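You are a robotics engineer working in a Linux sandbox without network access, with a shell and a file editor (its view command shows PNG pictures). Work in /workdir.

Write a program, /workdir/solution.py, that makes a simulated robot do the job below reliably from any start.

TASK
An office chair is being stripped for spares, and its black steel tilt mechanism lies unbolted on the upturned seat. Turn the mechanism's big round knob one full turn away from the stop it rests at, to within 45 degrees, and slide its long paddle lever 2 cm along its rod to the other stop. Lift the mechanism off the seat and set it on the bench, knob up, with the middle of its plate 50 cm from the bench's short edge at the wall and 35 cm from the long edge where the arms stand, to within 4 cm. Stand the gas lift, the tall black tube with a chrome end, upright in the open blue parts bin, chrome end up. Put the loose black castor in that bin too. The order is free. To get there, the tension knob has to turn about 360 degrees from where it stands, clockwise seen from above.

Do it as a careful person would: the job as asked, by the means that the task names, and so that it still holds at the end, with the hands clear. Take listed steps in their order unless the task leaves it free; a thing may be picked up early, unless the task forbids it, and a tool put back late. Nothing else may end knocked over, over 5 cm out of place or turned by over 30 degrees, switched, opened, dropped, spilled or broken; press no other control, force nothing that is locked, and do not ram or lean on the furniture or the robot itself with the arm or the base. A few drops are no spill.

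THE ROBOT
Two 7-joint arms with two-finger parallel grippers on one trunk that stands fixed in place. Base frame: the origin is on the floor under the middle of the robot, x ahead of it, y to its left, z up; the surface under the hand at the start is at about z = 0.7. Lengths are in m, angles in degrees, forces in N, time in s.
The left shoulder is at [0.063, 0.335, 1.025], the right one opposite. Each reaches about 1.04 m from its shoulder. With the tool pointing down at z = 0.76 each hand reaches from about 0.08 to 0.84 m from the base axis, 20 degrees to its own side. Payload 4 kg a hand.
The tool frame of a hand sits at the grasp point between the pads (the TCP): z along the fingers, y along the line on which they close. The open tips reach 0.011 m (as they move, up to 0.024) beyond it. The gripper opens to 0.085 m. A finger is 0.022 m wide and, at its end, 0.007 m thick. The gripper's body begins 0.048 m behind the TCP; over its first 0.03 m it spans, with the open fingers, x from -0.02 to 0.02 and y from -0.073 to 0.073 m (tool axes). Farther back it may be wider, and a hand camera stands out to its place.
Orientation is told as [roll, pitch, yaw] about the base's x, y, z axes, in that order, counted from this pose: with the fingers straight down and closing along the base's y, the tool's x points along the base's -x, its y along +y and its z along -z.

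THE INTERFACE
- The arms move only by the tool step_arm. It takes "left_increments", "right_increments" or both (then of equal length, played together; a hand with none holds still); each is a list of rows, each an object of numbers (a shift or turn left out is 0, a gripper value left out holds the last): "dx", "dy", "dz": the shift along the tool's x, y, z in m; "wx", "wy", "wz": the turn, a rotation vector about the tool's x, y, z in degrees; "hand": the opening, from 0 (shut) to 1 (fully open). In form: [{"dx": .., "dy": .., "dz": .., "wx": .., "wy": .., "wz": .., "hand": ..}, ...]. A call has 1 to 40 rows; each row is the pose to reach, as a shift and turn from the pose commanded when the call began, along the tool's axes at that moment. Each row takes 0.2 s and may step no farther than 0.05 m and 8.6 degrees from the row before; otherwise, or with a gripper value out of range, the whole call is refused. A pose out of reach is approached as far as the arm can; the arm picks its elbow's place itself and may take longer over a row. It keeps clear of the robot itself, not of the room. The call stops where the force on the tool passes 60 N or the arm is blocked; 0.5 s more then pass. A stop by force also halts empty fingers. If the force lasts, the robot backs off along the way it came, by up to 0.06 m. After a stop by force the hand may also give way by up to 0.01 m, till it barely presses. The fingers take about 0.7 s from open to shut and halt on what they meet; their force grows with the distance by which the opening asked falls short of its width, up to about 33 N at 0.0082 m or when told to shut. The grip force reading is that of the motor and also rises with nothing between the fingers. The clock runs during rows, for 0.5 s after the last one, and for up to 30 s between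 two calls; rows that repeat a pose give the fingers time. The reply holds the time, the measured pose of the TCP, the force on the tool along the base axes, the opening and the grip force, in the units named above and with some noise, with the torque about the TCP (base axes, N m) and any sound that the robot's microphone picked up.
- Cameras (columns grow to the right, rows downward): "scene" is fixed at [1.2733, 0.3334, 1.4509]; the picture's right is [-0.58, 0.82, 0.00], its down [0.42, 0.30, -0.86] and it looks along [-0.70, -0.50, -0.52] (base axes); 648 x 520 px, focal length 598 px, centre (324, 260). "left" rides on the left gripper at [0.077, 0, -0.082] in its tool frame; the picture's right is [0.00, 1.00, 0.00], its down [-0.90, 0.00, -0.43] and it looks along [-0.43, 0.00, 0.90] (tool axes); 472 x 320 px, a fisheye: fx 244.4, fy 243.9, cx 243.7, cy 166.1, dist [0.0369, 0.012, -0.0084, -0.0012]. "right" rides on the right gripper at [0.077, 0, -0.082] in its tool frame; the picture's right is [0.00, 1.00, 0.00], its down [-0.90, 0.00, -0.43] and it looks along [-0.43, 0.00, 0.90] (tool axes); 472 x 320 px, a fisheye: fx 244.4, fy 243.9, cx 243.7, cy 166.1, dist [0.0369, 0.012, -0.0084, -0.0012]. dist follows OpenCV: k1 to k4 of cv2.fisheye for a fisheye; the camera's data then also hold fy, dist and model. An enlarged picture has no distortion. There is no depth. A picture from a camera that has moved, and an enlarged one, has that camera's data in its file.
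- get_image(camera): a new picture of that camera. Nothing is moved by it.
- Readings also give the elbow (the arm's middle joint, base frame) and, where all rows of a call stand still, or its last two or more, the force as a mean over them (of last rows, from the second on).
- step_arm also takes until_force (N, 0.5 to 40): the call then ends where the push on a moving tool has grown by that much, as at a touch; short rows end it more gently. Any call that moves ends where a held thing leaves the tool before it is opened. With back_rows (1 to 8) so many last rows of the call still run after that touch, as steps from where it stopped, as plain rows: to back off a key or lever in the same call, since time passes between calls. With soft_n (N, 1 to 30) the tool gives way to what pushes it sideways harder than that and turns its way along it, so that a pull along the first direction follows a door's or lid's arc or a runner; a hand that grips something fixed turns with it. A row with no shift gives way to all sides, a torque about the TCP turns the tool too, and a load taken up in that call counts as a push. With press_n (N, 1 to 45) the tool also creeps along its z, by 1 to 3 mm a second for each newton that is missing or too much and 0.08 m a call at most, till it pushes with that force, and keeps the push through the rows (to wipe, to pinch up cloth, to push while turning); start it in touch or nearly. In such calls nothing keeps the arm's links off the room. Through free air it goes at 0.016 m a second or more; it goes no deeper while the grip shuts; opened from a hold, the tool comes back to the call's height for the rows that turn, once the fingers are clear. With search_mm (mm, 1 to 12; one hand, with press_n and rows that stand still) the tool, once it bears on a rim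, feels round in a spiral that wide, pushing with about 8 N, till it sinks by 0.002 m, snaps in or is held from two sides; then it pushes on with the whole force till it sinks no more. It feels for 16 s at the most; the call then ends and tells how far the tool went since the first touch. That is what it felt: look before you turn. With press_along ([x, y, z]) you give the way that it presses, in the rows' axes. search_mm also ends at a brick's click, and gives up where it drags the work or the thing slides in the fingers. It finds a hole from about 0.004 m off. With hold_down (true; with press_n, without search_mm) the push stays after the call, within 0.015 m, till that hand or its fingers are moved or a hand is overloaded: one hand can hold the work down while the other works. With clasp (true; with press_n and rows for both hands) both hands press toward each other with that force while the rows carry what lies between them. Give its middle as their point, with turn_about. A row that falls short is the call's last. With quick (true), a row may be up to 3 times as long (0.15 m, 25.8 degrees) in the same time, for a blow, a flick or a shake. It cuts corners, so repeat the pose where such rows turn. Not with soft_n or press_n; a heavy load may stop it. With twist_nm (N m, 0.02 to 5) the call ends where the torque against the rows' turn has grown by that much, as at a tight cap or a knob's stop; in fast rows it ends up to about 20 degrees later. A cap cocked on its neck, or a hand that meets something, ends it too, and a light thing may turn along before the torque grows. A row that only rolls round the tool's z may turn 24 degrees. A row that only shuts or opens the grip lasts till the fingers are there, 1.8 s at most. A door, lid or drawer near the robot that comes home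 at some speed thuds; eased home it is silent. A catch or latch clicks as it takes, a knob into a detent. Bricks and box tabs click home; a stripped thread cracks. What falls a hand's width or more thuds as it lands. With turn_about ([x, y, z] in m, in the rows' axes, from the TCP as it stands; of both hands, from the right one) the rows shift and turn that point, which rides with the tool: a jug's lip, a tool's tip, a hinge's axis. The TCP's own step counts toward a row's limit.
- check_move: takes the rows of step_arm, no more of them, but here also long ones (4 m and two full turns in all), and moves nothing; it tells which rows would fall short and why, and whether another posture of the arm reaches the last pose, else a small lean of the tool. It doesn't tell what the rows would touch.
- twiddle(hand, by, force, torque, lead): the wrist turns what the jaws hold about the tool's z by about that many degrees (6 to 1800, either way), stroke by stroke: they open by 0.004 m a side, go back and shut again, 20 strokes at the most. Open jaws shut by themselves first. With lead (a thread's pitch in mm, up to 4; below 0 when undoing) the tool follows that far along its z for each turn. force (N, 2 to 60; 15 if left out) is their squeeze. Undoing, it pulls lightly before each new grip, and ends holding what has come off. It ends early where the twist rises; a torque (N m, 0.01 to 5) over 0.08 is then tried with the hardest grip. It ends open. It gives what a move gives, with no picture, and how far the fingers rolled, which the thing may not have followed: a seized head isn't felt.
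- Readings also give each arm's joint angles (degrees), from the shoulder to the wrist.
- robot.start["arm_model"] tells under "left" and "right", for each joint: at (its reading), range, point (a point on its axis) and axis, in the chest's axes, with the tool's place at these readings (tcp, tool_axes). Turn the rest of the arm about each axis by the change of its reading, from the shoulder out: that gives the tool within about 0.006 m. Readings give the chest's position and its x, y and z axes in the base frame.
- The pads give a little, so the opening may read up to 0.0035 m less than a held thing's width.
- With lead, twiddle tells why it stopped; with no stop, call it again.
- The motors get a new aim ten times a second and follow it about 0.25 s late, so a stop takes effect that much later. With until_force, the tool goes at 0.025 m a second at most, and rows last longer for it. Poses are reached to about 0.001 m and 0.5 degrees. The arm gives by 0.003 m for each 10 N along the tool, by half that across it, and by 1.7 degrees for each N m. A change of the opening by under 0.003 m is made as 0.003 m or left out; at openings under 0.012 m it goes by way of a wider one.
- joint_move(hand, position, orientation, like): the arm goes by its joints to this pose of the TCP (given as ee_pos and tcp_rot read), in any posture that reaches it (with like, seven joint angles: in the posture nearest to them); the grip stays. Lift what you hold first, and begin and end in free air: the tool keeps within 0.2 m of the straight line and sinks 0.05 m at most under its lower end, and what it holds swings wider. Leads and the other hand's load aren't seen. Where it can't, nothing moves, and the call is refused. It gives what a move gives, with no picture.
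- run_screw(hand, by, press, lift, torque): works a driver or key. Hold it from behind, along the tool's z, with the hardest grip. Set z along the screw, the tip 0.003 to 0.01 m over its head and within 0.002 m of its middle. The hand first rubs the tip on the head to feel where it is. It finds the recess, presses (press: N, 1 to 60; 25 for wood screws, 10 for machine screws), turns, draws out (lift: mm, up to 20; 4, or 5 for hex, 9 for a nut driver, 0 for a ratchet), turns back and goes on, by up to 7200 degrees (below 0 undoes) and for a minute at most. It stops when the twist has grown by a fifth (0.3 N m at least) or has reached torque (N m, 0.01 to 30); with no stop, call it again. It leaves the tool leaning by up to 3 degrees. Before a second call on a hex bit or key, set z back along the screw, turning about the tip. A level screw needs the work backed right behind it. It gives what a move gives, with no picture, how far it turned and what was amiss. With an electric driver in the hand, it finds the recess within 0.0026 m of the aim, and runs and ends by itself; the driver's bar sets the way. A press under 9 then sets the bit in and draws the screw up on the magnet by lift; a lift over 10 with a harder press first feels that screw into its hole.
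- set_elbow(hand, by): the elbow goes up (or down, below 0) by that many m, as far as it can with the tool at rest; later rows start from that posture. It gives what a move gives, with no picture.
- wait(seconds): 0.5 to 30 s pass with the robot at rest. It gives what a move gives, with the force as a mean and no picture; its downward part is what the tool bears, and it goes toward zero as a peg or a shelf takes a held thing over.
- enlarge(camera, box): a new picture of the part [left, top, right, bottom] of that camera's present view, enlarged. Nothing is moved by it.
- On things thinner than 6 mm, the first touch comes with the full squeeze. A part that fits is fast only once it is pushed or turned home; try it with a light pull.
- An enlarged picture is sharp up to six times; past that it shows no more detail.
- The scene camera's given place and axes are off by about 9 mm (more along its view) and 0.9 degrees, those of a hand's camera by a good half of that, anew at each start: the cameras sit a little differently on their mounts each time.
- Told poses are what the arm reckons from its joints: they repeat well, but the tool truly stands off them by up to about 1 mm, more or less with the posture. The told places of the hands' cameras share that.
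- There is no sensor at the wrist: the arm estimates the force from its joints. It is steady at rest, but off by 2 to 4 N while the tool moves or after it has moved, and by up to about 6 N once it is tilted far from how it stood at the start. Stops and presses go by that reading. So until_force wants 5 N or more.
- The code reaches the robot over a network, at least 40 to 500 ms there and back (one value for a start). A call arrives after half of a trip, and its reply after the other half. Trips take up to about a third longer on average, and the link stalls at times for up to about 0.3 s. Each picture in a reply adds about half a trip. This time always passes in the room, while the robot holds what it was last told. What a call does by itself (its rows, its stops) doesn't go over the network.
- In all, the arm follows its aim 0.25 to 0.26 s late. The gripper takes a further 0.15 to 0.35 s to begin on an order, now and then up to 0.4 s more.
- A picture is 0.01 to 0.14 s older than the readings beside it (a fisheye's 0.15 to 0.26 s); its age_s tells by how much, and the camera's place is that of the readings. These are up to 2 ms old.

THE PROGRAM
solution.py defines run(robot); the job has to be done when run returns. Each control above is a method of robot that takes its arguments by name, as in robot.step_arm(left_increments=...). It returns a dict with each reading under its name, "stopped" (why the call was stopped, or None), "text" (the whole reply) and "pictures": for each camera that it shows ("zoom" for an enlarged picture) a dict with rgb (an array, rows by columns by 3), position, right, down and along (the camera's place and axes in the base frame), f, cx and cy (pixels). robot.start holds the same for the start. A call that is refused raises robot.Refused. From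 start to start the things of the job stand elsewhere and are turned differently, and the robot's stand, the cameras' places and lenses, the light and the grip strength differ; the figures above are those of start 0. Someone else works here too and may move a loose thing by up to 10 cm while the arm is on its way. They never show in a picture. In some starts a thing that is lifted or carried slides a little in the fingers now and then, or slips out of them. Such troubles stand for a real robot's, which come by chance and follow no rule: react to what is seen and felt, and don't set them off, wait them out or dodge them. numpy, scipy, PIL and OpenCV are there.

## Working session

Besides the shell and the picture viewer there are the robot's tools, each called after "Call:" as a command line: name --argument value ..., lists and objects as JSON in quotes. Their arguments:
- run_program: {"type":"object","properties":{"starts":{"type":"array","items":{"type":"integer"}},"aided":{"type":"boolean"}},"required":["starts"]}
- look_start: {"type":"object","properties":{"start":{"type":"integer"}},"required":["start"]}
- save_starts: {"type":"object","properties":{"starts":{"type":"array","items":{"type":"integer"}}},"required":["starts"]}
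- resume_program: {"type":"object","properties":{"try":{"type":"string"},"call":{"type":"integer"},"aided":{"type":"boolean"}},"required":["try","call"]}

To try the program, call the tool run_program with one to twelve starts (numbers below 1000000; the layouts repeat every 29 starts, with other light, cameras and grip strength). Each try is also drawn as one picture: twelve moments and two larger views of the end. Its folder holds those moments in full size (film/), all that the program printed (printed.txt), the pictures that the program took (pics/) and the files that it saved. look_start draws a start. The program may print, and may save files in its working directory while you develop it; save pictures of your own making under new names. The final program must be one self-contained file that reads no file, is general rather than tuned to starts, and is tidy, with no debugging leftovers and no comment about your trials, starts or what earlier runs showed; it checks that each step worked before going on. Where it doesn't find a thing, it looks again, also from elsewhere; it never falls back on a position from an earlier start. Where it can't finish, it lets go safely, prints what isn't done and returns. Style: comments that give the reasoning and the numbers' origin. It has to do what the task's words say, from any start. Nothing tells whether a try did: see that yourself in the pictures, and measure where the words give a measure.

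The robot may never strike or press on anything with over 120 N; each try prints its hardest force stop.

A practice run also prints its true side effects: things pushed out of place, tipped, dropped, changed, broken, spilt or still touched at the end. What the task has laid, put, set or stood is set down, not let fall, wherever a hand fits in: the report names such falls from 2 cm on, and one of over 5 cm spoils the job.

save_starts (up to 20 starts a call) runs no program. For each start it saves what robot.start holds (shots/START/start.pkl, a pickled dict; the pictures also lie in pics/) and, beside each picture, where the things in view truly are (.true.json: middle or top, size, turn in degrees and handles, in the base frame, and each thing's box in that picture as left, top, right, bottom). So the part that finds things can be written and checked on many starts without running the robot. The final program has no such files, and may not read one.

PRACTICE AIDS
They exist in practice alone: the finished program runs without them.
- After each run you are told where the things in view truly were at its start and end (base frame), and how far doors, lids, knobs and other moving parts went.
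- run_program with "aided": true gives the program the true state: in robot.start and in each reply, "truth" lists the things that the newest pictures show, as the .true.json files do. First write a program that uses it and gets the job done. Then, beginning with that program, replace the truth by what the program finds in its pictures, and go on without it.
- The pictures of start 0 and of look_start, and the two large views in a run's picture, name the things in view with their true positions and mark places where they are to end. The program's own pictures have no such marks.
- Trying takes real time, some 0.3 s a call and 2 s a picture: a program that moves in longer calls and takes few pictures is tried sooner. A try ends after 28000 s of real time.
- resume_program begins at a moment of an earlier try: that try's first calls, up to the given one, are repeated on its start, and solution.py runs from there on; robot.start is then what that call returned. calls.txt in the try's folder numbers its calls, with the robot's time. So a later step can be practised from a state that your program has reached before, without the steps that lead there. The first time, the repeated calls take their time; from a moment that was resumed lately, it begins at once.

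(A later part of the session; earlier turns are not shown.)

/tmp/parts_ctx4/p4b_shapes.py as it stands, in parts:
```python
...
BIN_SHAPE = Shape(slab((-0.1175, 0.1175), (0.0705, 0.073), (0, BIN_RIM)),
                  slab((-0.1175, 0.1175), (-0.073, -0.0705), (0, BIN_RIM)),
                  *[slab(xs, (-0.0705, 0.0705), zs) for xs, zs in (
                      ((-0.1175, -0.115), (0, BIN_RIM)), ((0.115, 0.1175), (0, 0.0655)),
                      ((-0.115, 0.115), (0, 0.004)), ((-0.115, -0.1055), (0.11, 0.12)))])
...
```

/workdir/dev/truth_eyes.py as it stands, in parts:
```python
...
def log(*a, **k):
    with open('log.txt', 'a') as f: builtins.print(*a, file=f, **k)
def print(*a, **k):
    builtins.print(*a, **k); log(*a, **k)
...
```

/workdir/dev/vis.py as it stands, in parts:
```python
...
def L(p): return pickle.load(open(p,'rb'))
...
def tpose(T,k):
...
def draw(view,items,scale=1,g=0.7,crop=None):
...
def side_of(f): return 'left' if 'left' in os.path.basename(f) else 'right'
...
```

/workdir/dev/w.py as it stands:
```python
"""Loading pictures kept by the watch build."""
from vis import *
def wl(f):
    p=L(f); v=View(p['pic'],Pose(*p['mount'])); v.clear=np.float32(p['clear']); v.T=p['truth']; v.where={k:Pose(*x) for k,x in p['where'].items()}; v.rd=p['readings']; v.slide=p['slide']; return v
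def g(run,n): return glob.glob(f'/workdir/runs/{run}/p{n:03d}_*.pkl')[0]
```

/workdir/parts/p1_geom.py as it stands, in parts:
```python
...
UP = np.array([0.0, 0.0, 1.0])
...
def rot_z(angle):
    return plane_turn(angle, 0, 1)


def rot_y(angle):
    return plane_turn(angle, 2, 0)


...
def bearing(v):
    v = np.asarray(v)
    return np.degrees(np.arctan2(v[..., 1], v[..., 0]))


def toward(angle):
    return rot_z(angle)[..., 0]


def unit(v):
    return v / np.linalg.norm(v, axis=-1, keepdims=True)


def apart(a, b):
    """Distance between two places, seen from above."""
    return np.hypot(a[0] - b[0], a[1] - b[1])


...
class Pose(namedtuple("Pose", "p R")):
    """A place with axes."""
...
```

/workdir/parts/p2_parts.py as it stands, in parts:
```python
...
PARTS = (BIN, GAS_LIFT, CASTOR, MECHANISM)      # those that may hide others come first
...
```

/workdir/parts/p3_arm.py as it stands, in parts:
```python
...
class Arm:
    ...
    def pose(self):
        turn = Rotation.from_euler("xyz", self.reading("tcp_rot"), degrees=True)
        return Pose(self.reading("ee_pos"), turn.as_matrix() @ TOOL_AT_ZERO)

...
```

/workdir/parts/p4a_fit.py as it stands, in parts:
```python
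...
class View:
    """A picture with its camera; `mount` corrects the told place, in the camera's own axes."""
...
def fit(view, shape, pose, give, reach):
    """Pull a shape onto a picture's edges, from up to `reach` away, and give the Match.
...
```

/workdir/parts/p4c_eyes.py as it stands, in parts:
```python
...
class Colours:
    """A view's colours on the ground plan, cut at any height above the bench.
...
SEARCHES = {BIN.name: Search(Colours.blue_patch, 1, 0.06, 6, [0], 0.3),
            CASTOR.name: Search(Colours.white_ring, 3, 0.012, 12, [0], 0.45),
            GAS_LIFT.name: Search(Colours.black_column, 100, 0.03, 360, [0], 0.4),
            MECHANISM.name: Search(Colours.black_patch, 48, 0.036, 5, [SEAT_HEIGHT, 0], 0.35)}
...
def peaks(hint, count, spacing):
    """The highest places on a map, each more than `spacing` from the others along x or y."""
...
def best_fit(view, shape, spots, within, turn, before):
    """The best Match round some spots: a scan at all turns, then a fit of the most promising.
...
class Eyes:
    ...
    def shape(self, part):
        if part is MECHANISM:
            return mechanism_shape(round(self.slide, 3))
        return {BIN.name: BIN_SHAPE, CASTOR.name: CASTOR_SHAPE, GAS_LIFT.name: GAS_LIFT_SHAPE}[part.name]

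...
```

Call:
run_program --starts '[63,64,65,66,67,68,69,70,71,72]' --aided true

```text
start 63: the program ran to its end; ended at 222 s after 90 calls; force stops 0; side effects: spare gas lift was dropped, not set down; tilt plate was dropped, not set down; spare castor was dropped, not set down; tilt mechanism was let fall 17 cm into its place; spare gas lift was let fall 17 cm into its place; spare castor was let fall 15 cm into its place; picture: runs/018_start63/film.png
truly, at the start (base frame, m): tension knob middle [0.874, -0.121, 0.823], turned to 0.0 degrees (shut 0.0, open 720.0); tilt lock lever middle [0.676, -0.212, 0.776], slid to 0.0 (shut 0.0, open 0.02); tilt mechanism middle [0.874, -0.177, 0.792], turned -90.0 degrees; assembly bench top [0.638, 0.2, 0.7], turned -90.0 degrees; spare gas lift middle [0.515, -0.281, 0.872], turned 127.0 degrees; blue parts bin middle [0.443, -0.122, 0.762], turned -95.0 degrees; spare castor middle [0.406, 0.153, 0.727], turned -90.0 degrees; valve button of the spare gas lift middle [0.515, -0.281, 1.049], slid to -0.0 (shut 0.0, open 0.003)
truly, at the end (base frame, m): tension knob middle [0.758, 0.158, 0.78], turned to 4.4 degrees (shut 0.0, open 720.0); tilt lock lever middle [0.63, -0.026, 0.767], slid to 0.0027 (shut 0.0, open 0.02); tilt mechanism middle [0.788, 0.104, 0.767], turned -61.0 degrees; assembly bench top [0.638, 0.2, 0.7], turned -90.0 degrees; spare gas lift middle [0.486, -0.151, 0.876], turned 127.0 degrees; blue parts bin middle [0.443, -0.122, 0.762], turned -95.0 degrees; spare castor middle [0.459, 0.093, 0.727], turned -73.0 degrees; valve button of the spare gas lift middle [0.486, -0.151, 1.052], slid to -0.0 (shut 0.0, open 0.003)
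truly, parts that move: tension knob turns from 0 (shut) to 720 (open) degrees: 0 at the start, 0 to 4.4 on the way, 4.4 at the end; tilt lock lever slides from 0 (shut) to 20 (open) mm: 0 at the start, 0 to 2.7 on the way, 2.7 at the end; valve button of the spare gas lift slides from 0 (shut) to 3 (open) mm: -0 at the start, -0 to -0 on the way, -0 at the end; spare castor wheel turns from 0 (shut) to 360 (open) degrees: 0 at the start, -8.6 to 0.1 on the way, -8.6 at the end
staged drop
staged drop
staged drop

start 64: the program ran to its end; ended at 200 s after 95 calls; force stops 0; side effects: spare gas lift was dropped, not set down; tilt plate was dropped, not set down; tilt mechanism was let fall 14 cm into its place; spare gas lift was let fall 18 cm into its place; picture: runs/018_start64/film.png
truly, at the start (base frame, m): tension knob middle [0.824, -0.171, 0.823], turned to 0.0 degrees (shut 0.0, open 720.0); tilt lock lever middle [0.626, -0.262, 0.776], slid to 0.0 (shut 0.0, open 0.02); tilt mechanism middle [0.824, -0.227, 0.792], turned -90.0 degrees; assembly bench top [0.588, 0.15, 0.7], turned -90.0 degrees; spare gas lift middle [0.324, -0.343, 0.872], turned -95.0 degrees; blue parts bin middle [0.38, -0.084, 0.762], turned 180.0 degrees; spare castor middle [0.356, 0.103, 0.727], turned -90.0 degrees; valve button of the spare gas lift middle [0.324, -0.343, 1.049], slid to -0.0 (shut 0.0, open 0.003)
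truly, at the end (base frame, m): tension knob middle [0.655, 0.152, 0.764], turned to 4.7 degrees (shut 0.0, open 720.0); tilt lock lever middle [0.578, -0.053, 0.721], slid to 0.0003 (shut 0.0, open 0.02); tilt mechanism middle [0.694, 0.112, 0.733], turned -45.0 degrees; assembly bench top [0.588, 0.15, 0.7], turned -90.0 degrees; spare gas lift middle [0.364, -0.253, 0.872], turned -86.0 degrees; blue parts bin middle [0.38, -0.084, 0.762], turned 180.0 degrees; spare castor middle [0.873, 0.396, 0.727], turned -150.0 degrees; valve button of the spare gas lift middle [0.364, -0.253, 1.049], slid to -0.0 (shut 0.0, open 0.003)
truly, parts that move: tension knob turns from 0 (shut) to 720 (open) degrees: 0 at the start, 0 to 4.7 on the way, 4.7 at the end; tilt lock lever slides from 0 (shut) to 20 (open) mm: 0 at the start, 0 to 0.3 on the way, 0.3 at the end; valve button of the spare gas lift slides from 0 (shut) to 3 (open) mm: -0 at the start, -0 to -0 on the way, -0 at the end; spare castor wheel turns from 0 (shut) to 360 (open) degrees: 0 at the start, 0 to 51.8 on the way, 51.8 at the end
staged drop
staged drop
staged drop

start 65: the program ran to its end; ended at 231 s after 94 calls; force stops 0; side effects: spare gas lift was dropped, not set down; tilt plate was dropped, not set down; spare castor was dropped, not set down; tilt mechanism was let fall 11 cm into its place; spare gas lift was let fall 18 cm into its place; spare castor was let fall 16 cm into its place; picture: runs/018_start65/film.png
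truly, at the start (base frame, m): tension knob middle [0.874, -0.122, 0.823], turned to 0.0 degrees (shut 0.0, open 720.0); tilt lock lever middle [0.676, -0.212, 0.776], slid to 0.0 (shut 0.0, open 0.02); tilt mechanism middle [0.874, -0.177, 0.792], turned -90.0 degrees; assembly bench top [0.638, 0.2, 0.7], turned -90.0 degrees; spare gas lift middle [0.332, -0.394, 0.872], turned -75.0 degrees; blue parts bin middle [0.448, -0.108, 0.762], turned -158.0 degrees; spare castor middle [0.406, 0.153, 0.727], turned -90.0 degrees; valve button of the spare gas lift middle [0.332, -0.394, 1.049], slid to -0.0 (shut 0.0, open 0.003)
truly, at the end (base frame, m): tension knob middle [0.745, 0.141, 0.781], turned to 6.7 degrees (shut 0.0, open 720.0); tilt lock lever middle [0.62, -0.043, 0.769], slid to 0.0 (shut 0.0, open 0.02); tilt mechanism middle [0.775, 0.087, 0.769], turned -61.0 degrees; assembly bench top [0.638, 0.2, 0.7], turned -90.0 degrees; spare gas lift middle [0.401, -0.301, 0.872], turned -74.0 degrees; blue parts bin middle [0.443, -0.11, 0.762], turned -157.0 degrees; spare castor middle [0.46, -0.171, 0.731], turned -94.0 degrees; valve button of the spare gas lift middle [0.401, -0.301, 1.049], slid to -0.0 (shut 0.0, open 0.003)
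truly, parts that move: tension knob turns from 0 (shut) to 720 (open) degrees: 0 at the start, 0 to 6.7 on the way, 6.7 at the end; tilt lock lever slides from 0 (shut) to 20 (open) mm: 0 at the start, 0 to 0 on the way, 0 at the end; valve button of the spare gas lift slides from 0 (shut) to 3 (open) mm: -0 at the start, -0 to -0 on the way, -0 at the end; spare castor wheel turns from 0 (shut) to 360 (open) degrees: 0 at the start, 0 to 48.1 on the way, 47.8 at the end
staged drop
staged drop
staged drop

start 66: the program ran to its end; ended at 226 s after 95 calls; force stops 0; side effects: spare gas lift tipped; tilt plate was dropped, not set down; spare gas lift was dropped, not set down; spare castor was dropped, not set down; tilt mechanism was let fall 9 cm into its place; spare castor was let fall 15 cm into its place; picture: runs/018_start66/film.png
truly, at the start (base frame, m): tension knob middle [0.874, -0.122, 0.823], turned to 0.0 degrees (shut 0.0, open 720.0); tilt lock lever middle [0.676, -0.212, 0.776], slid to 0.0 (shut 0.0, open 0.02); tilt mechanism middle [0.874, -0.177, 0.792], turned -90.0 degrees; assembly bench top [0.638, 0.2, 0.7], turned -90.0 degrees; spare gas lift middle [0.438, -0.299, 0.872], turned 168.0 degrees; blue parts bin middle [0.372, -0.085, 0.762], turned -57.0 degrees; spare castor middle [0.406, 0.153, 0.727], turned -90.0 degrees; valve button of the spare gas lift middle [0.438, -0.299, 1.049], slid to -0.0 (shut 0.0, open 0.003); spare castor wheel middle [0.438, 0.15, 0.727], turned to 0.0 degrees (shut 0.0, open 360.0)
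truly, at the end (base frame, m): tension knob middle [0.812, 0.047, 0.82], turned to 4.5 degrees (shut 0.0, open 720.0); tilt lock lever middle [0.651, -0.102, 0.779], slid to 0.0001 (shut 0.0, open 0.02); tilt mechanism middle [0.829, -0.006, 0.79], turned -72.0 degrees; assembly bench top [0.638, 0.2, 0.7], turned -90.0 degrees; spare gas lift middle [0.503, -0.105, 0.725], turned -44.0 degrees; blue parts bin middle [0.365, -0.079, 0.762], turned -54.0 degrees; spare castor middle [0.399, -0.068, 0.731], turned -111.0 degrees
truly, parts that move: tension knob turns from 0 (shut) to 720 (open) degrees: 0 at the start, 0 to 4.5 on the way, 4.5 at the end; tilt lock lever slides from 0 (shut) to 20 (open) mm: 0 at the start, 0 to 0.1 on the way, 0.1 at the end; valve button of the spare gas lift slides from 0 (shut) to 3 (open) mm: -0 at the start, -0 to -0 on the way, -0 at the end; spare castor wheel turns from 0 (shut) to 360 (open) degrees: 0 at the start, -9.1 to 0 on the way, -9.1 at the end
staged drop
staged drop
staged drop

start 67: the program ran to its end; ended at 232 s after 95 calls; force stops 0; side effects: spare gas lift was dropped, not set down; tilt plate was dropped, not set down; spare castor was dropped, not set down; tilt mechanism was let fall 11 cm into its place; spare gas lift was let fall 17 cm into its place; spare castor was let fall 17 cm into its place; picture: runs/018_start67/film.png
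truly, at the start (base frame, m): tension knob middle [0.824, -0.172, 0.823], turned to 0.0 degrees (shut 0.0, open 720.0); tilt lock lever middle [0.626, -0.262, 0.776], slid to 0.0 (shut 0.0, open 0.02); tilt mechanism middle [0.824, -0.227, 0.792], turned -90.0 degrees; assembly bench top [0.588, 0.15, 0.7], turned -90.0 degrees; spare gas lift middle [0.456, -0.312, 0.872], turned -90.0 degrees; blue parts bin middle [0.285, -0.274, 0.762], turned 2.0 degrees; spare castor middle [0.356, 0.103, 0.727], turned -90.0 degrees; valve button of the spare gas lift middle [0.456, -0.312, 1.049], slid to -0.0 (shut 0.0, open 0.003)
truly, at the end (base frame, m): tension knob middle [0.702, 0.101, 0.781], turned to 2.7 degrees (shut 0.0, open 720.0); tilt lock lever middle [0.575, -0.082, 0.767], slid to 0.0 (shut 0.0, open 0.02); tilt mechanism middle [0.731, 0.047, 0.768], turned -61.0 degrees; assembly bench top [0.588, 0.15, 0.7], turned -90.0 degrees; spare gas lift middle [0.324, -0.317, 0.876], turned -93.0 degrees; blue parts bin middle [0.277, -0.275, 0.762], turned 4.0 degrees; spare castor middle [0.319, -0.24, 0.731], turned -54.0 degrees; valve button of the spare gas lift middle [0.324, -0.317, 1.052], slid to -0.0 (shut 0.0, open 0.003)
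truly, parts that move: tension knob turns from 0 (shut) to 720 (open) degrees: 0 at the start, 0 to 2.7 on the way, 2.7 at the end; tilt lock lever slides from 0 (shut) to 20 (open) mm: 0 at the start, 0 to 0 on the way, 0 at the end; valve button of the spare gas lift slides from 0 (shut) to 3 (open) mm: -0 at the start, -0 to -0 on the way, -0 at the end; spare castor wheel turns from 0 (shut) to 360 (open) degrees: 0 at the start, 0 to 18.3 on the way, 18.3 at the end
staged drop
staged drop
staged drop

start 68: the program ran to its end; ended at 229 s after 98 calls; force stops 0; side effects: tilt plate was dropped, not set down; spare gas lift was dropped, not set down; tilt mechanism was let fall 14 cm into its place; spare gas lift was let fall 17 cm into its place; picture: runs/018_start68/film.png
truly, at the start (base frame, m): tension knob middle [0.874, -0.122, 0.823], turned to 0.0 degrees (shut 0.0, open 720.0); tilt lock lever middle [0.676, -0.212, 0.776], slid to 0.0 (shut 0.0, open 0.02); tilt mechanism middle [0.874, -0.177, 0.792], turned -90.0 degrees; assembly bench top [0.638, 0.2, 0.7], turned -90.0 degrees; spare gas lift middle [0.485, -0.368, 0.872], turned -95.0 degrees; blue parts bin middle [0.441, -0.152, 0.762], turned 154.0 degrees; spare castor middle [0.406, 0.153, 0.727], turned -90.0 degrees; valve button of the spare gas lift middle [0.485, -0.368, 1.049], slid to -0.0 (shut 0.0, open 0.003); spare castor wheel middle [0.438, 0.15, 0.727], turned to 0.0 degrees (shut 0.0, open 360.0)
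truly, at the end (base frame, m): tension knob middle [0.771, 0.16, 0.783], turned to 1.7 degrees (shut 0.0, open 720.0); tilt lock lever middle [0.622, -0.004, 0.76], slid to 0.0008 (shut 0.0, open 0.02); tilt mechanism middle [0.794, 0.103, 0.769], turned -69.0 degrees; assembly bench top [0.638, 0.2, 0.7], turned -90.0 degrees; spare gas lift middle [0.435, -0.191, 0.876], turned -92.0 degrees; blue parts bin middle [0.441, -0.152, 0.762], turned 154.0 degrees; spare castor middle [0.56, 0.127, 0.731], turned -52.0 degrees; valve button of the spare gas lift middle [0.435, -0.191, 1.052], slid to -0.0 (shut 0.0, open 0.003)
truly, parts that move: tension knob turns from 0 (shut) to 720 (open) degrees: 0 at the start, 0 to 1.7 on the way, 1.7 at the end; tilt lock lever slides from 0 (shut) to 20 (open) mm: 0 at the start, 0 to 0.8 on the way, 0.8 at the end; valve button of the spare gas lift slides from 0 (shut) to 3 (open) mm: -0 at the start, -0 to -0 on the way, -0 at the end; spare castor wheel turns from 0 (shut) to 360 (open) degrees: 0 at the start, -28.4 to 0 on the way, -27.6 at the end
staged drop
staged drop
staged drop

start 69: the program ran to its end; ended at 221 s after 92 calls; force stops 0; side effects: spare gas lift tipped; spare gas lift on the floor; tilt plate was dropped, not set down; spare gas lift was dropped, not set down; tilt mechanism was let fall 8 cm into its place; spare gas lift was let fall 96 cm into its place; picture: runs/018_start69/film.png
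truly, at the start (base frame, m): tension knob middle [0.874, -0.121, 0.823], turned to 0.0 degrees (shut 0.0, open 720.0); tilt lock lever middle [0.676, -0.212, 0.776], slid to 0.0 (shut 0.0, open 0.02); tilt mechanism middle [0.874, -0.177, 0.792], turned -90.0 degrees; assembly bench top [0.638, 0.2, 0.7], turned -90.0 degrees; spare gas lift middle [0.308, -0.366, 0.872], turned -149.0 degrees; blue parts bin middle [0.425, -0.221, 0.762], turned -81.0 degrees; spare castor middle [0.406, 0.153, 0.727], turned -90.0 degrees; valve button of the spare gas lift middle [0.308, -0.366, 1.049], slid to -0.0 (shut 0.0, open 0.003); spare castor wheel middle [0.437, 0.15, 0.727], turned to 0.0 degrees (shut 0.0, open 360.0)
truly, at the end (base frame, m): tension knob middle [0.806, 0.03, 0.82], turned to 5.3 degrees (shut 0.0, open 720.0); tilt lock lever middle [0.646, -0.121, 0.779], slid to 0.0004 (shut 0.0, open 0.02); tilt mechanism middle [0.824, -0.023, 0.791], turned -72.0 degrees; assembly bench top [0.638, 0.2, 0.7], turned -90.0 degrees; spare gas lift middle [0.422, -0.647, 0.025], turned -171.0 degrees; blue parts bin middle [0.425, -0.221, 0.762], turned -81.0 degrees; spare castor middle [0.465, 0.313, 0.727], turned -27.0 degrees
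truly, parts that move: tension knob turns from 0 (shut) to 720 (open) degrees: 0 at the start, 0 to 5.3 on the way, 5.3 at the end; tilt lock lever slides from 0 (shut) to 20 (open) mm: 0 at the start, 0 to 0.4 on the way, 0.4 at the end; valve button of the spare gas lift slides from 0 (shut) to 3 (open) mm: -0 at the start, -0 to -0 on the way, -0 at the end; spare castor wheel turns from 0 (shut) to 360 (open) degrees: 0 at the start, -22 to 0 on the way, -20.6 at the end
staged drop
staged drop
staged drop

start 70: the program ran to its end; ended at 234 s after 91 calls; force stops 0; side effects: tilt plate was dropped, not set down; spare gas lift was dropped, not set down; spare castor was dropped, not set down; tilt mechanism was let fall 12 cm into its place; spare gas lift was let fall 17 cm into its place; spare castor was let fall 14 cm into its place; picture: runs/018_start70/film.png
truly, at the start (base frame, m): tension knob middle [0.824, -0.172, 0.823], turned to 0.0 degrees (shut 0.0, open 720.0); tilt lock lever middle [0.626, -0.262, 0.776], slid to 0.0 (shut 0.0, open 0.02); tilt mechanism middle [0.824, -0.227, 0.792], turned -90.0 degrees; assembly bench top [0.588, 0.15, 0.7], turned -90.0 degrees; spare gas lift middle [0.344, -0.406, 0.872], turned 23.0 degrees; blue parts bin middle [0.386, -0.18, 0.762], turned -96.0 degrees; spare castor middle [0.356, 0.103, 0.727], turned -90.0 degrees; valve button of the spare gas lift middle [0.344, -0.406, 1.049], slid to -0.0 (shut 0.0, open 0.003)
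truly, at the end (base frame, m): tension knob middle [0.668, 0.143, 0.778], turned to 2.0 degrees (shut 0.0, open 720.0); tilt lock lever middle [0.583, -0.063, 0.759], slid to 0.0009 (shut 0.0, open 0.02); tilt mechanism middle [0.708, 0.097, 0.762], turned -49.0 degrees; assembly bench top [0.588, 0.15, 0.7], turned -90.0 degrees; spare gas lift middle [0.454, -0.187, 0.876], turned 15.0 degrees; blue parts bin middle [0.386, -0.18, 0.762], turned -96.0 degrees; spare castor middle [0.383, -0.154, 0.744], turned -173.0 degrees; valve button of the spare gas lift middle [0.454, -0.187, 1.052], slid to -0.0 (shut 0.0, open 0.003)
truly, parts that move: tension knob turns from 0 (shut) to 720 (open) degrees: 0 at the start, 0 to 2 on the way, 2 at the end; tilt lock lever slides from 0 (shut) to 20 (open) mm: 0 at the start, 0 to 0.9 on the way, 0.9 at the end; valve button of the spare gas lift slides from 0 (shut) to 3 (open) mm: -0 at the start, -0 to -0 on the way, -0 at the end; spare castor wheel turns from 0 (shut) to 360 (open) degrees: 0 at the start, -0.5 to 25 on the way, 25 at the end
staged drop
staged drop
staged drop

start 71: the program ran to its end; ended at 195 s after 85 calls; force stops 0; side effects: tilt plate was dropped, not set down; spare castor was dropped, not set down; tilt mechanism was let fall 10 cm into its place; spare castor was let fall 17 cm into its place; picture: runs/018_start71/film.png
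truly, at the start (base frame, m): tension knob middle [0.874, -0.072, 0.823], turned to 0.0 degrees (shut 0.0, open 720.0); tilt lock lever middle [0.676, -0.162, 0.776], slid to 0.0 (shut 0.0, open 0.02); tilt mechanism middle [0.874, -0.127, 0.792], turned -90.0 degrees; assembly bench top [0.638, 0.25, 0.7], turned -90.0 degrees; spare gas lift middle [0.432, -0.377, 0.872], turned 162.0 degrees; blue parts bin middle [0.349, 0.012, 0.762], turned -61.0 degrees; spare castor middle [0.406, 0.203, 0.727], turned -90.0 degrees; valve button of the spare gas lift middle [0.432, -0.377, 1.049], slid to -0.0 (shut 0.0, open 0.003)
truly, at the end (base frame, m): tension knob middle [0.799, 0.099, 0.819], turned to 3.9 degrees (shut 0.0, open 720.0); tilt lock lever middle [0.646, -0.058, 0.779], slid to 0.0 (shut 0.0, open 0.02); tilt mechanism middle [0.819, 0.046, 0.79], turned -69.0 degrees; assembly bench top [0.638, 0.25, 0.7], turned -90.0 degrees; spare gas lift middle [0.428, -0.377, 0.872], turned 161.0 degrees; blue parts bin middle [0.351, 0.01, 0.762], turned -62.0 degrees; spare castor middle [0.438, 0.02, 0.731], turned -137.0 degrees; valve button of the spare gas lift middle [0.428, -0.377, 1.049], slid to -0.0 (shut 0.0, open 0.003)
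truly, parts that move: tension knob turns from 0 (shut) to 720 (open) degrees: 0 at the start, 0 to 3.9 on the way, 3.9 at the end; tilt lock lever slides from 0 (shut) to 20 (open) mm: 0 at the start, 0 to 0 on the way, 0 at the end; valve button of the spare gas lift slides from 0 (shut) to 3 (open) mm: -0 at the start, -0 to -0 on the way, -0 at the end; spare castor wheel turns from 0 (shut) to 360 (open) degrees: 0 at the start, 0 to 9.4 on the way, 9.4 at the end
staged drop
staged drop
the right arm stopped short: stopped (right hand): the held thing left the tool; the commanded pose is now the measured one

start 72: the program ran to its end; ended at 219 s after 93 calls; force stops 0; side effects: spare gas lift was dropped, not set down; tilt plate was dropped, not set down; spare castor was dropped, not set down; tilt mechanism was let fall 10 cm into its place; spare gas lift was let fall 17 cm into its place; spare castor was let fall 18 cm into its place; picture: runs/018_start72/film.png
truly, at the start (base frame, m): tension knob middle [0.874, -0.122, 0.823], turned to 0.0 degrees (shut 0.0, open 720.0); tilt lock lever middle [0.676, -0.212, 0.776], slid to 0.0 (shut 0.0, open 0.02); tilt mechanism middle [0.874, -0.177, 0.792], turned -90.0 degrees; assembly bench top [0.638, 0.2, 0.7], turned -90.0 degrees; spare gas lift middle [0.512, -0.286, 0.872], turned -55.0 degrees; blue parts bin middle [0.414, -0.088, 0.762], turned -179.0 degrees; spare castor middle [0.406, 0.153, 0.727], turned -90.0 degrees; spare castor wheel middle [0.438, 0.15, 0.727], turned to 0.0 degrees (shut 0.0, open 360.0)
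truly, at the end (base frame, m): tension knob middle [0.794, 0.051, 0.819], turned to 5.9 degrees (shut 0.0, open 720.0); tilt lock lever middle [0.647, -0.111, 0.779], slid to 0.0 (shut 0.0, open 0.02); tilt mechanism middle [0.816, 0.0, 0.79], turned -67.0 degrees; assembly bench top [0.638, 0.2, 0.7], turned -90.0 degrees; spare gas lift middle [0.475, -0.179, 0.877], turned -45.0 degrees; blue parts bin middle [0.414, -0.088, 0.762], turned -179.0 degrees; spare castor middle [0.397, -0.063, 0.735], turned -103.0 degrees; valve button of the spare gas lift middle [0.519, -0.187, 1.047], slid to -0.0 (shut 0.0, open 0.003)
truly, parts that move: tension knob turns from 0 (shut) to 720 (open) degrees: 0 at the start, 0 to 5.9 on the way, 5.9 at the end; tilt lock lever slides from 0 (shut) to 20 (open) mm: 0 at the start, 0 to 0 on the way, 0 at the end; spare castor wheel turns from 0 (shut) to 360 (open) degrees: 0 at the start, -11.7 to 0 on the way, -11.7 at the end; valve button of the spare gas lift slides from 0 (shut) to 3 (open) mm: -0 at the start, -0 to -0 on the way, -0 at the end
staged drop
staged drop
staged drop
```

```bash
cd /workdir && cat > dev/after.py <<'E'
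from w import *
import re
def afters(run):
    out={}
    for l in open(f'/workdir/runs/{run}/log.txt'):
        m=re.match(r'AFTER (\w+) (\[.*?\]) (.*)',l)
        if m: out[m[1]]=([wl(f'/workdir/runs/{run}/{t}.pkl') for t in eval(m[2])],eval(m[3]))
    return out
def helds(run):
    fs=sorted(glob.glob(f'/workdir/runs/{run}/p*.pkl')); out=[]
    for f in fs:
        p=L(f); s=side_of(f)
        if p['readings'][s+'_grip_width']<0.07: out.append((f,s))
    return out
def save(ims,cols,path='/workdir/pics/a.png'):
    import PIL.Image as P
    h=max(i.shape[0] for i in ims); w=max(i.shape[1] for i in ims)
    ims=[np.pad(i,((0,h-i.shape[0]),(0,w-i.shape[1]),(0,0))) for i in ims]
    while len(ims)%cols: ims.append(ims[0]*0)
    P.fromarray(np.vstack([np.hstack(ims[i:i+cols]) for i in range(0,len(ims),cols)])).save(path)
E
cat > /tmp/a.py <<'E'
from after import *
ims=[]
for n in range(63,73):
    A=afters(f'018_start{n}')
    print(n,[(A[k][1][q]['centre'],A[k][1][q]['yaw'],A[k][1][q]['tilt']) for k,q in (('bin_castor','spare castor'),('move_mechanism','tilt mechanism'),('bin_gas_lift','spare gas lift'))], A['bin_castor'][1].get('spare castor wheel',{}).get('centre'), re.findall(r'GOAL e (.*)',open(f'/workdir/runs/018_start{n}/log.txt').read()))
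    if n in (63,64,66,68,70,72): ims+=[draw(v,[]) for v in A['bin_gas_lift'][0]]
save(ims,4)
p=L('/workdir/runs/017_start56/held.pkl'); ims=[draw(View(p[c],I),[]) for c in ('right','left')]
for n in (63,64,65,66):
    ims+=[draw(wl(f),[]) for f,s in helds(f'018_start{n}')[-1:]]
ims+=[draw(wl(f),[]) for f,s in helds(f'018_start63')[:2]]
save(ims,4,'/workdir/pics/b.png')
E
./py /tmp/a.py
```

```text
63 [([0.459, 0.093, 0.727], -73.0, 90), ([0.788, 0.104, 0.767], -61.0, 17), ([0.486, -0.151, 0.876], 127.0, 0)] [0.49, 0.099, 0.727] ['[ 1. -4.  0.]', '[ 4. -1.  0.]']
64 [([0.873, 0.396, 0.727], -150.0, 90), ([0.694, 0.112, 0.733], -45.0, 0), ([0.364, -0.253, 0.872], -86.0, 0)] [0.394, 0.075, 0.907] ['[ 4. -0.  0.]', '[5. 3. 0.]']
65 [([0.46, -0.171, 0.731], -94.0, 90), ([0.775, 0.087, 0.769], -61.0, 18), ([0.401, -0.301, 0.872], -74.0, 0)] [0.491, -0.176, 0.731] ['[ 0. -3.  0.]', '[ 3. -4.  0.]']
66 [([0.407, -0.076, 0.731], -114.0, 90), ([0.827, -0.005, 0.79], -72.0, 2), ([0.503, -0.105, 0.725], -44.0, 90)] [0.434, -0.091, 0.731] ['[-1. -5.  0.]', '[ 6. -1.  0.]']
67 [([0.319, -0.24, 0.731], -54.0, 90), ([0.731, 0.047, 0.768], -61.0, 18), ([0.324, -0.317, 0.876], -93.0, 0)] [0.295, -0.261, 0.731] ['[1. 2. 0.]', '[ 1. -1.  0.]']
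68 [([0.56, 0.127, 0.731], -52.0, 92), ([0.794, 0.103, 0.769], -69.0, 17), ([0.435, -0.191, 0.876], -92.0, 0)] [0.541, 0.151, 0.735] ['[ 2. -0.  0.]', '[ 1. -3.  0.]']
69 [([0.465, 0.313, 0.727], -27.0, 90), ([0.824, -0.023, 0.791], -72.0, 2), ([0.422, -0.647, 0.025], -171.0, 90)] [0.483, 0.339, 0.727] ['[ 1. -7.  0.]', '[ 4. -5.  0.]']
70 [([0.383, -0.154, 0.744], -173.0, 65), ([0.708, 0.097, 0.762], -49.0, 14), ([0.454, -0.187, 0.876], 15.0, 0)] [0.353, -0.157, 0.734] ['[-0. -9.  0.]', '[ 6. -5.  0.]']
71 [([0.438, 0.02, 0.731], -137.0, 90), ([0.819, 0.046, 0.79], -69.0, 2), ([0.428, -0.377, 0.872], 161.0, 0)] [0.415, 0.041, 0.731] ['[4. 5. 0.]', '[5. 3. 0.]']
72 [([0.397, -0.063, 0.735], -103.0, 92), ([0.816, 0.0, 0.79], -67.0, 2), ([0.475, -0.179, 0.877], -45.0, 15)] [0.404, -0.033, 0.739] ['[7. 4. 0.]', '[7. 6. 0.]']
```

View /workdir/pics/a.png

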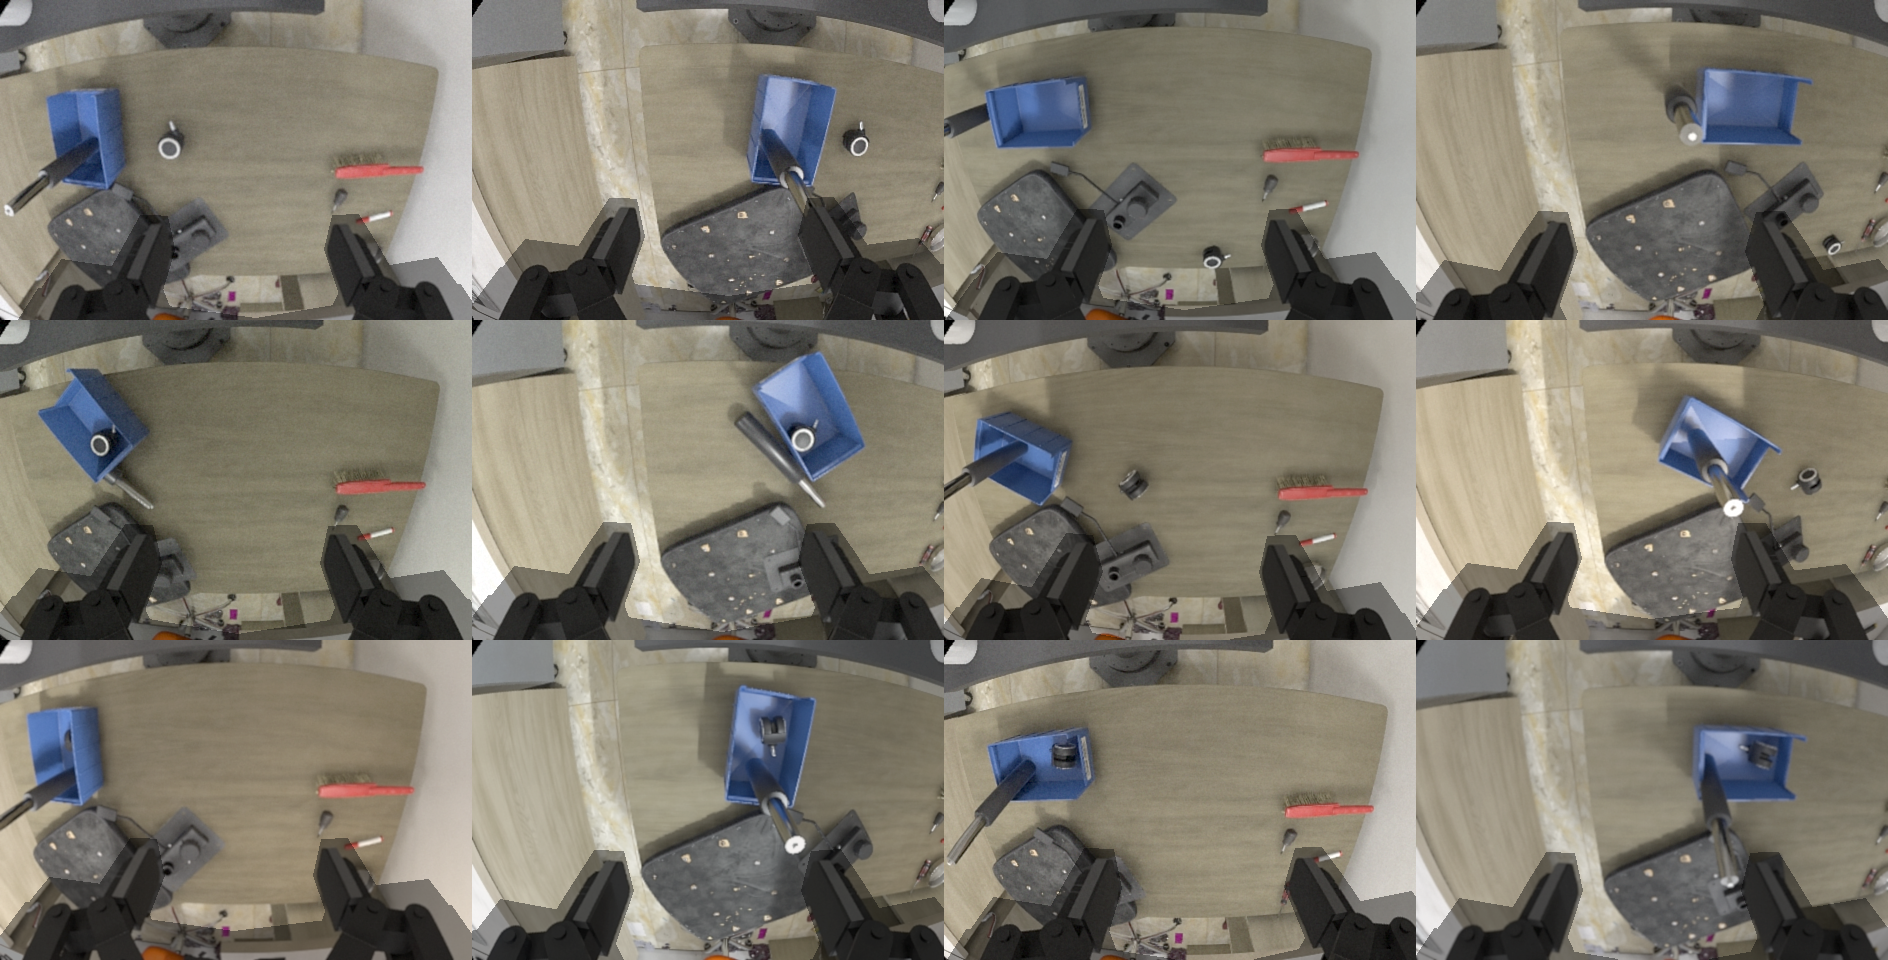

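View /workdir/pics/b.png

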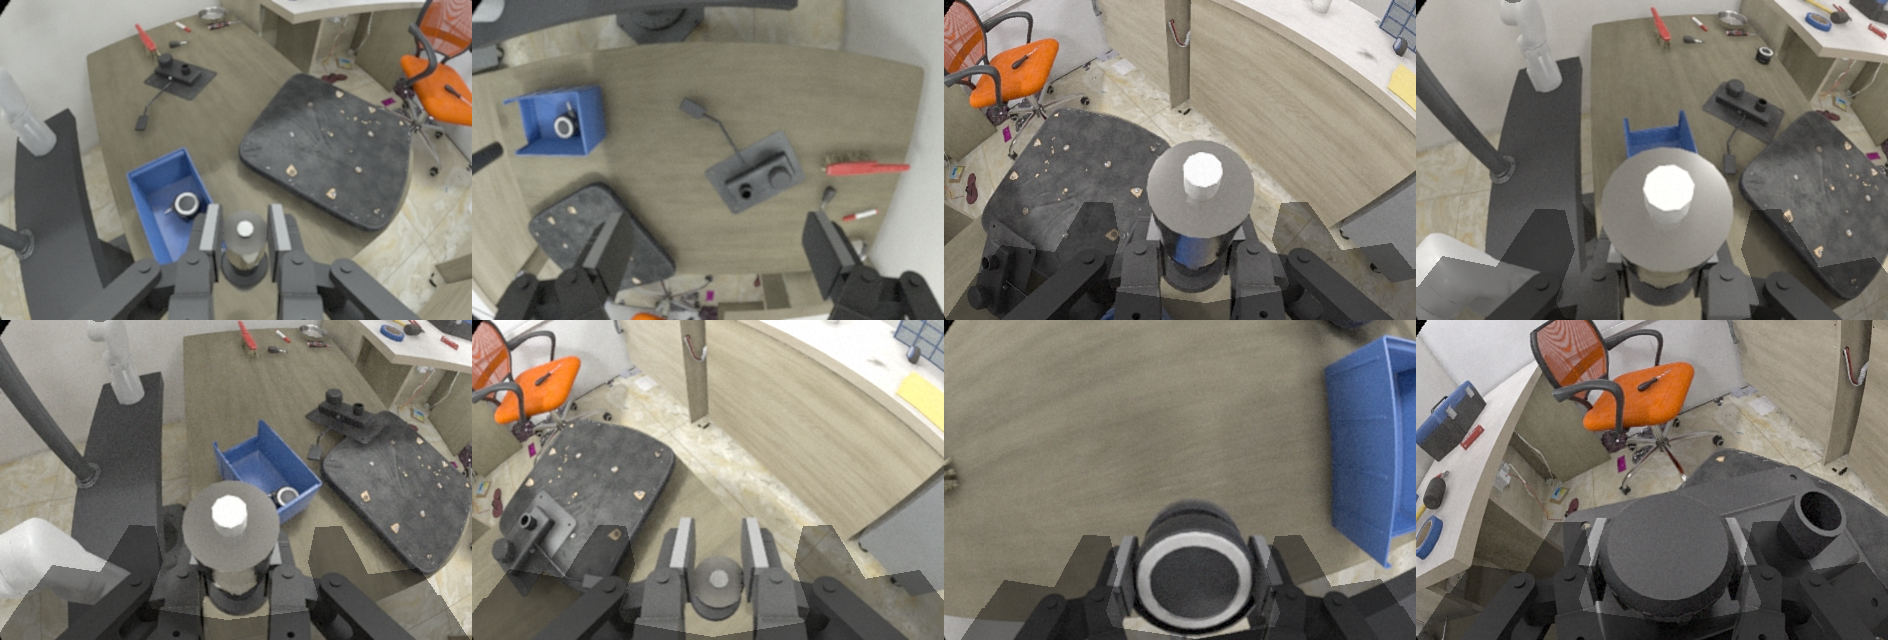

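```bash
cd /workdir && grep -n -B8 -A8 "STAGED DROP gas" runs/018_start66/log.txt | cut -c1-170 | sed 's/ T \[[^]]*\]//' | grep -v "fit "; cat >> dev/after.py <<'E'
def full_pose(T,k):
    if k=='til':
        P=np.array([T[n]['centre'] for n in ('tilt mechanism','tension knob','tilt lock lever')]); Q=np.array([[0,0,.033],[0,.055,.064],[-.198-T['tilt lock lever']['now'],-.035,.017]])
        R=Rotation.align_vectors(P-P.mean(0),Q-Q.mean(0))[0].as_matrix(); return Pose(P[0]-R@Q[0],R)
    t=T['spare gas lift']; c=np.array(t['centre']); b=np.array(T['valve button of the spare gas lift']['centre'])
    ax=unit(b-c) if abs(np.linalg.norm(b-c)-.177)<.006 else toward(t['yaw']+90)
    R=rot_z(bearing(ax))@rot_y(t['tilt']); return Pose(c-.172*R[:,2],R)
E
cat > /tmp/a.py <<'E'
from after import *
for n in range(63,73):
    A=afters(f'018_start{n}')
    for key,k in (('move_mechanism','til'),('bin_gas_lift','gas')):
        V,T=A[key]; t=full_pose(T,k); part=PARTS[k]; S=SEARCHES[part.name]; out=[]
        if t.tilt<5 and k=='til': continue
        for v in V:
            v.blockers=[(BIN_SHAPE,tpose(T,'bin'))]
            spots=[s+h*UP for s in peaks(S.hint(Colours(v)),S.spots,2*S.within) for h in S.heights][:5*S.turn]
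            m=best_fit(v,SH[k],spots,S.within,S.turn,None)
            f=fit(v,SH[k],t,[.02,.02,.005,.1,.1,.1],.005)
            f2=fit(v,SH[k],m.pose,[.02,.02,.02,.2,.2,.2],.008)
            out.append(f'level {m.score:.2f} seen {m.seen:.2f} off {apart(m.pose.p,t.p)*1000:.0f}; freed {f2.score:.2f} t{f2.pose.tilt:.0f}; true {f.score:.2f} seen {f.seen:.2f} t{f.pose.tilt:.0f} off {np.linalg.norm(f.pose.p-t.p)*1000:.0f}')
        print(n,k,f't{t.tilt:.0f}',t.p,' | '.join(out))
E
./py /tmp/a.py
```

```text
112-        truth {'gas': (0.436, -0.301, 0.903, 168.0, 1)}
113-   80  201.3 joint r [0.4379, -0.3033, 1.1057] [0, 55, 140] F [-2.3, -0.6, -9.5] w 0.0239 36.1 q [134, 18, 108, 123, 46, 49, -95] 
114-        truth {'gas': (0.435, -0.298, 0.924, 168.0, 1)}
115-   81  202.9 joint r [0.4375, -0.3034, 1.1651] [0, 55, 140] F [-2.2, 0.0, -9.1] w 0.0239 35.5 q [143, 20, 121, 115, 39, 54, -82] 
116-        truth {'gas': (0.436, -0.298, 0.983, 168.0, 1)}
117-   82  204.1 wait r [0.438, -0.3038, 1.1653] [0, 55, 140] F [-2.1, 0.1, -8.7] w 0.0239 36.0 q [143, 20, 121, 115, 39, 54, -82] 
118-   84  205.8 joint r [0.4311, -0.2702, 1.166] [0, 55, 139] F [-3.2, -1.0, -8.6] w 0.0239 36.1 q [140, 18, 111, 112, 40, 62, -88] 
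119-        truth {'gas': (0.429, -0.265, 0.984, 167.0, 1)}
120:STAGED DROP gas lift 1 of 7 0.005
121-   85  207.4 step_ r [0.4241, -0.2454, 1.1653] [0, 55, 139] F [-2.8, -0.5, 0.7] w 0.0296 0.1 q [137, 19, 104, 110, 39, 64, -89] 
122-        truth {'mech': (0.829, -0.008, 0.791, -73.0, 1), 'gas': (0.553, -0.157, 0.788, 149.0, 67)}
123-   86  208.9 step_ r [0.4241, -0.2454, 1.1654] [0, 55, 139] F [-2.8, -0.4, 0.7] w 0.0 29.0 q [137, 19, 105, 110, 39, 64, -89] 
124-        truth {'bin': (0.365, -0.079, 0.762, -54.0, 0), 'gas': (0.503, -0.105, 0.725, -44.0, 90), 'cas': (0.399, -0.068, 0.731, -111.0, 90)}
125-staged drop
126-   87  212.7 wait r [0.4241, -0.2454, 1.1654] [0, 55, 139] F [-2.7, -0.5, 0.7] w 0.0 28.2 q [137, 19, 105, 110, 39, 64, -89] 
127-   88  214.2 step_ r [0.4241, -0.2454, 1.1654] [0, 55, 139] F [-2.7, -0.4, 0.7] w 0.016 0.0 q [137, 19, 105, 110, 39, 64, -89] 
128-   89  215.4 joint r [0.4113, -0.2339, 1.1981] [0, 55, 139] F [-2.6, -0.8, 1.2] w 0.016 0.1 q [141, 21, 109, 104, 35, 69, -83] 
63 til t18 [0.792 0.095 0.736] level 0.20 seen 0.97 off 840; freed 0.19 t1; true 0.44 seen 0.72 t16 off 5 | level 0.22 seen 1.00 off 483; freed 0.24 t3; true 0.60 seen 0.35 t16 off 5
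63 gas t0 [ 0.486 -0.151  0.704] level 0.61 seen 0.92 off 15; freed 0.61 t0; true 0.60 seen 0.93 t1 off 17 | level 0.61 seen 0.69 off 9; freed 0.59 t1; true 0.62 seen 0.72 t1 off 3
64 gas t0 [ 0.364 -0.253  0.7  ] level 0.72 seen 0.42 off 12; freed 0.73 t0; true 0.73 seen 0.42 t0 off 14 | level 0.50 seen 1.00 off 3; freed 0.50 t1; true 0.49 seen 1.00 t0 off 4
65 til t18 [0.779 0.078 0.738] level 0.20 seen 1.00 off 885; freed 0.20 t1; true 0.46 seen 0.84 t18 off 6 | level 0.27 seen 0.87 off 253; freed 0.27 t2; true 0.48 seen 0.46 t19 off 10
65 gas t0 [ 0.401 -0.301  0.7  ] level 0.79 seen 0.41 off 1; freed 0.80 t3; true 0.85 seen 0.36 t4 off 2 | level 0.45 seen 1.00 off 4; freed 0.59 t1; true 0.55 seen 1.00 t1 off 12
66 gas t90 [ 0.384 -0.229  0.725] level 0.38 seen 0.36 off 166; freed 0.43 t2; true 0.37 seen 0.58 t89 off 6 | level 0.40 seen 0.97 off 52; freed 0.45 t3; true 0.56 seen 0.94 t90 off 3
67 til t17 [0.735 0.038 0.737] level 0.18 seen 1.00 off 882; freed 0.19 t2; true 0.50 seen 0.64 t16 off 7 | level 0.22 seen 0.91 off 226; freed 0.24 t2; true 0.60 seen 0.57 t17 off 3
67 gas t0 [ 0.324 -0.317  0.704] level 0.65 seen 0.26 off 29; freed 0.86 t6; true 0.73 seen 0.27 t2 off 5 | level 0.54 seen 0.94 off 2; freed 0.65 t1; true 0.63 seen 0.94 t1 off 9
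68 til t17 [0.798 0.094 0.737] level 0.21 seen 1.00 off 873; freed 0.21 t1; true 0.52 seen 0.90 t16 off 2 | level 0.26 seen 0.89 off 270; freed 0.25 t2; true 0.50 seen 0.46 t16 off 7
68 gas t0 [ 0.435 -0.191  0.704] level 0.65 seen 0.67 off 15; freed 0.69 t1; true 0.66 seen 0.70 t2 off 6 | level 0.57 seen 0.93 off 4; freed 0.60 t1; true 0.59 seen 0.94 t1 off 10
69 gas t90 [ 0.395 -0.477  0.025] level 0.23 seen 0.67 off 316; freed 0.26 t3; true 0.07 seen 0.52 t90 off 8 | level 0.21 seen 0.78 off 252; freed 0.27 t3; true 0.22 seen 1.00 t89 off 9
70 til t15 [0.713 0.09  0.73 ] level 0.22 seen 0.81 off 817; freed 0.22 t1; true 0.45 seen 0.82 t14 off 5 | level 0.23 seen 0.96 off 339; freed 0.25 t5; true 0.59 seen 0.63 t14 off 3
70 gas t0 [ 0.454 -0.187  0.704] level 0.63 seen 0.69 off 20; freed 0.63 t2; true 0.57 seen 0.67 t1 off 10 | level 0.56 seen 0.93 off 7; freed 0.62 t1; true 0.59 seen 0.94 t2 off 14
71 gas t0 [ 0.428 -0.377  0.7  ] level 0.79 seen 0.31 off 43; freed 0.79 t1; true 0.82 seen 0.36 t3 off 4 | level 0.54 seen 1.00 off 6; freed 0.63 t0; true 0.58 seen 1.00 t0 off 10
72 gas t15 [ 0.431 -0.171  0.711] level 0.20 seen 0.66 off 177; freed 0.21 t2; true 0.67 seen 0.99 t15 off 9 | level 0.31 seen 0.65 off 102; freed 0.32 t1; true 0.44 seen 0.85 t15 off 9
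```

```bash
cd /workdir && cat > /tmp/a.py <<'E'
import glob,re,numpy as np
rows=set()
for f in sorted(glob.glob('/workdir/runs/0*/log.txt')):
    gas=None; last=None; step=''
    L=open(f).read().split('\n')
    for i,l in enumerate(L):
        if l.startswith('        truth'):
            try: t=eval(l[14:])
            except: continue
            gas=t.get('gas',gas)
        m=re.match(r'\s+\d+\s+\S+ \w+ (\w) (\[.*?\]) (\[.*?\]) F.* w (\S+) (\S+)',l)
        if m and 0.015<float(m[4])<0.03 and float(m[5])>15:
            g=gas
            if L[i+1].startswith('        truth'): g=eval(L[i+1][14:]).get('gas',gas)
            p=eval(m[2])
            if g and np.hypot(p[0]-g[0],p[1]-g[1])<0.03: rows.add((round((g[2]+0.171-p[2])*200)*5,float(m[4]),f[14:25]))
from collections import defaultdict
D=defaultdict(lambda:defaultdict(set))
for b,w,f in rows: D[b][w].add(f)
for b in sorted(D): print(b,{w:len(v) for w,v in sorted(D[b].items())})
E
./py /tmp/a.py
```

```text
Traceback (most recent call last):
  File "/tmp/a.py", line 12, in <module>
    if m and 0.015<float(m[4])<0.03 and float(m[5])>15:
                                        ~~~~~^^^^^^
ValueError: could not convert string to float: 'q'
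```

```bash
cd /workdir && sed -i "s/0\*\/log/01[3-9]*\/log/" /tmp/a.py && ./py /tmp/a.py
```

```text
-15 {0.0248: 1}
-10 {0.0239: 1, 0.0248: 1}
50 {0.026: 1, 0.0261: 1}
55 {0.0259: 4, 0.026: 1, 0.0261: 4, 0.0264: 3}
60 {0.0258: 2, 0.0259: 5, 0.026: 10, 0.0261: 3, 0.0262: 3, 0.0263: 2, 0.0264: 19, 0.0265: 5}
65 {0.0264: 1}
```

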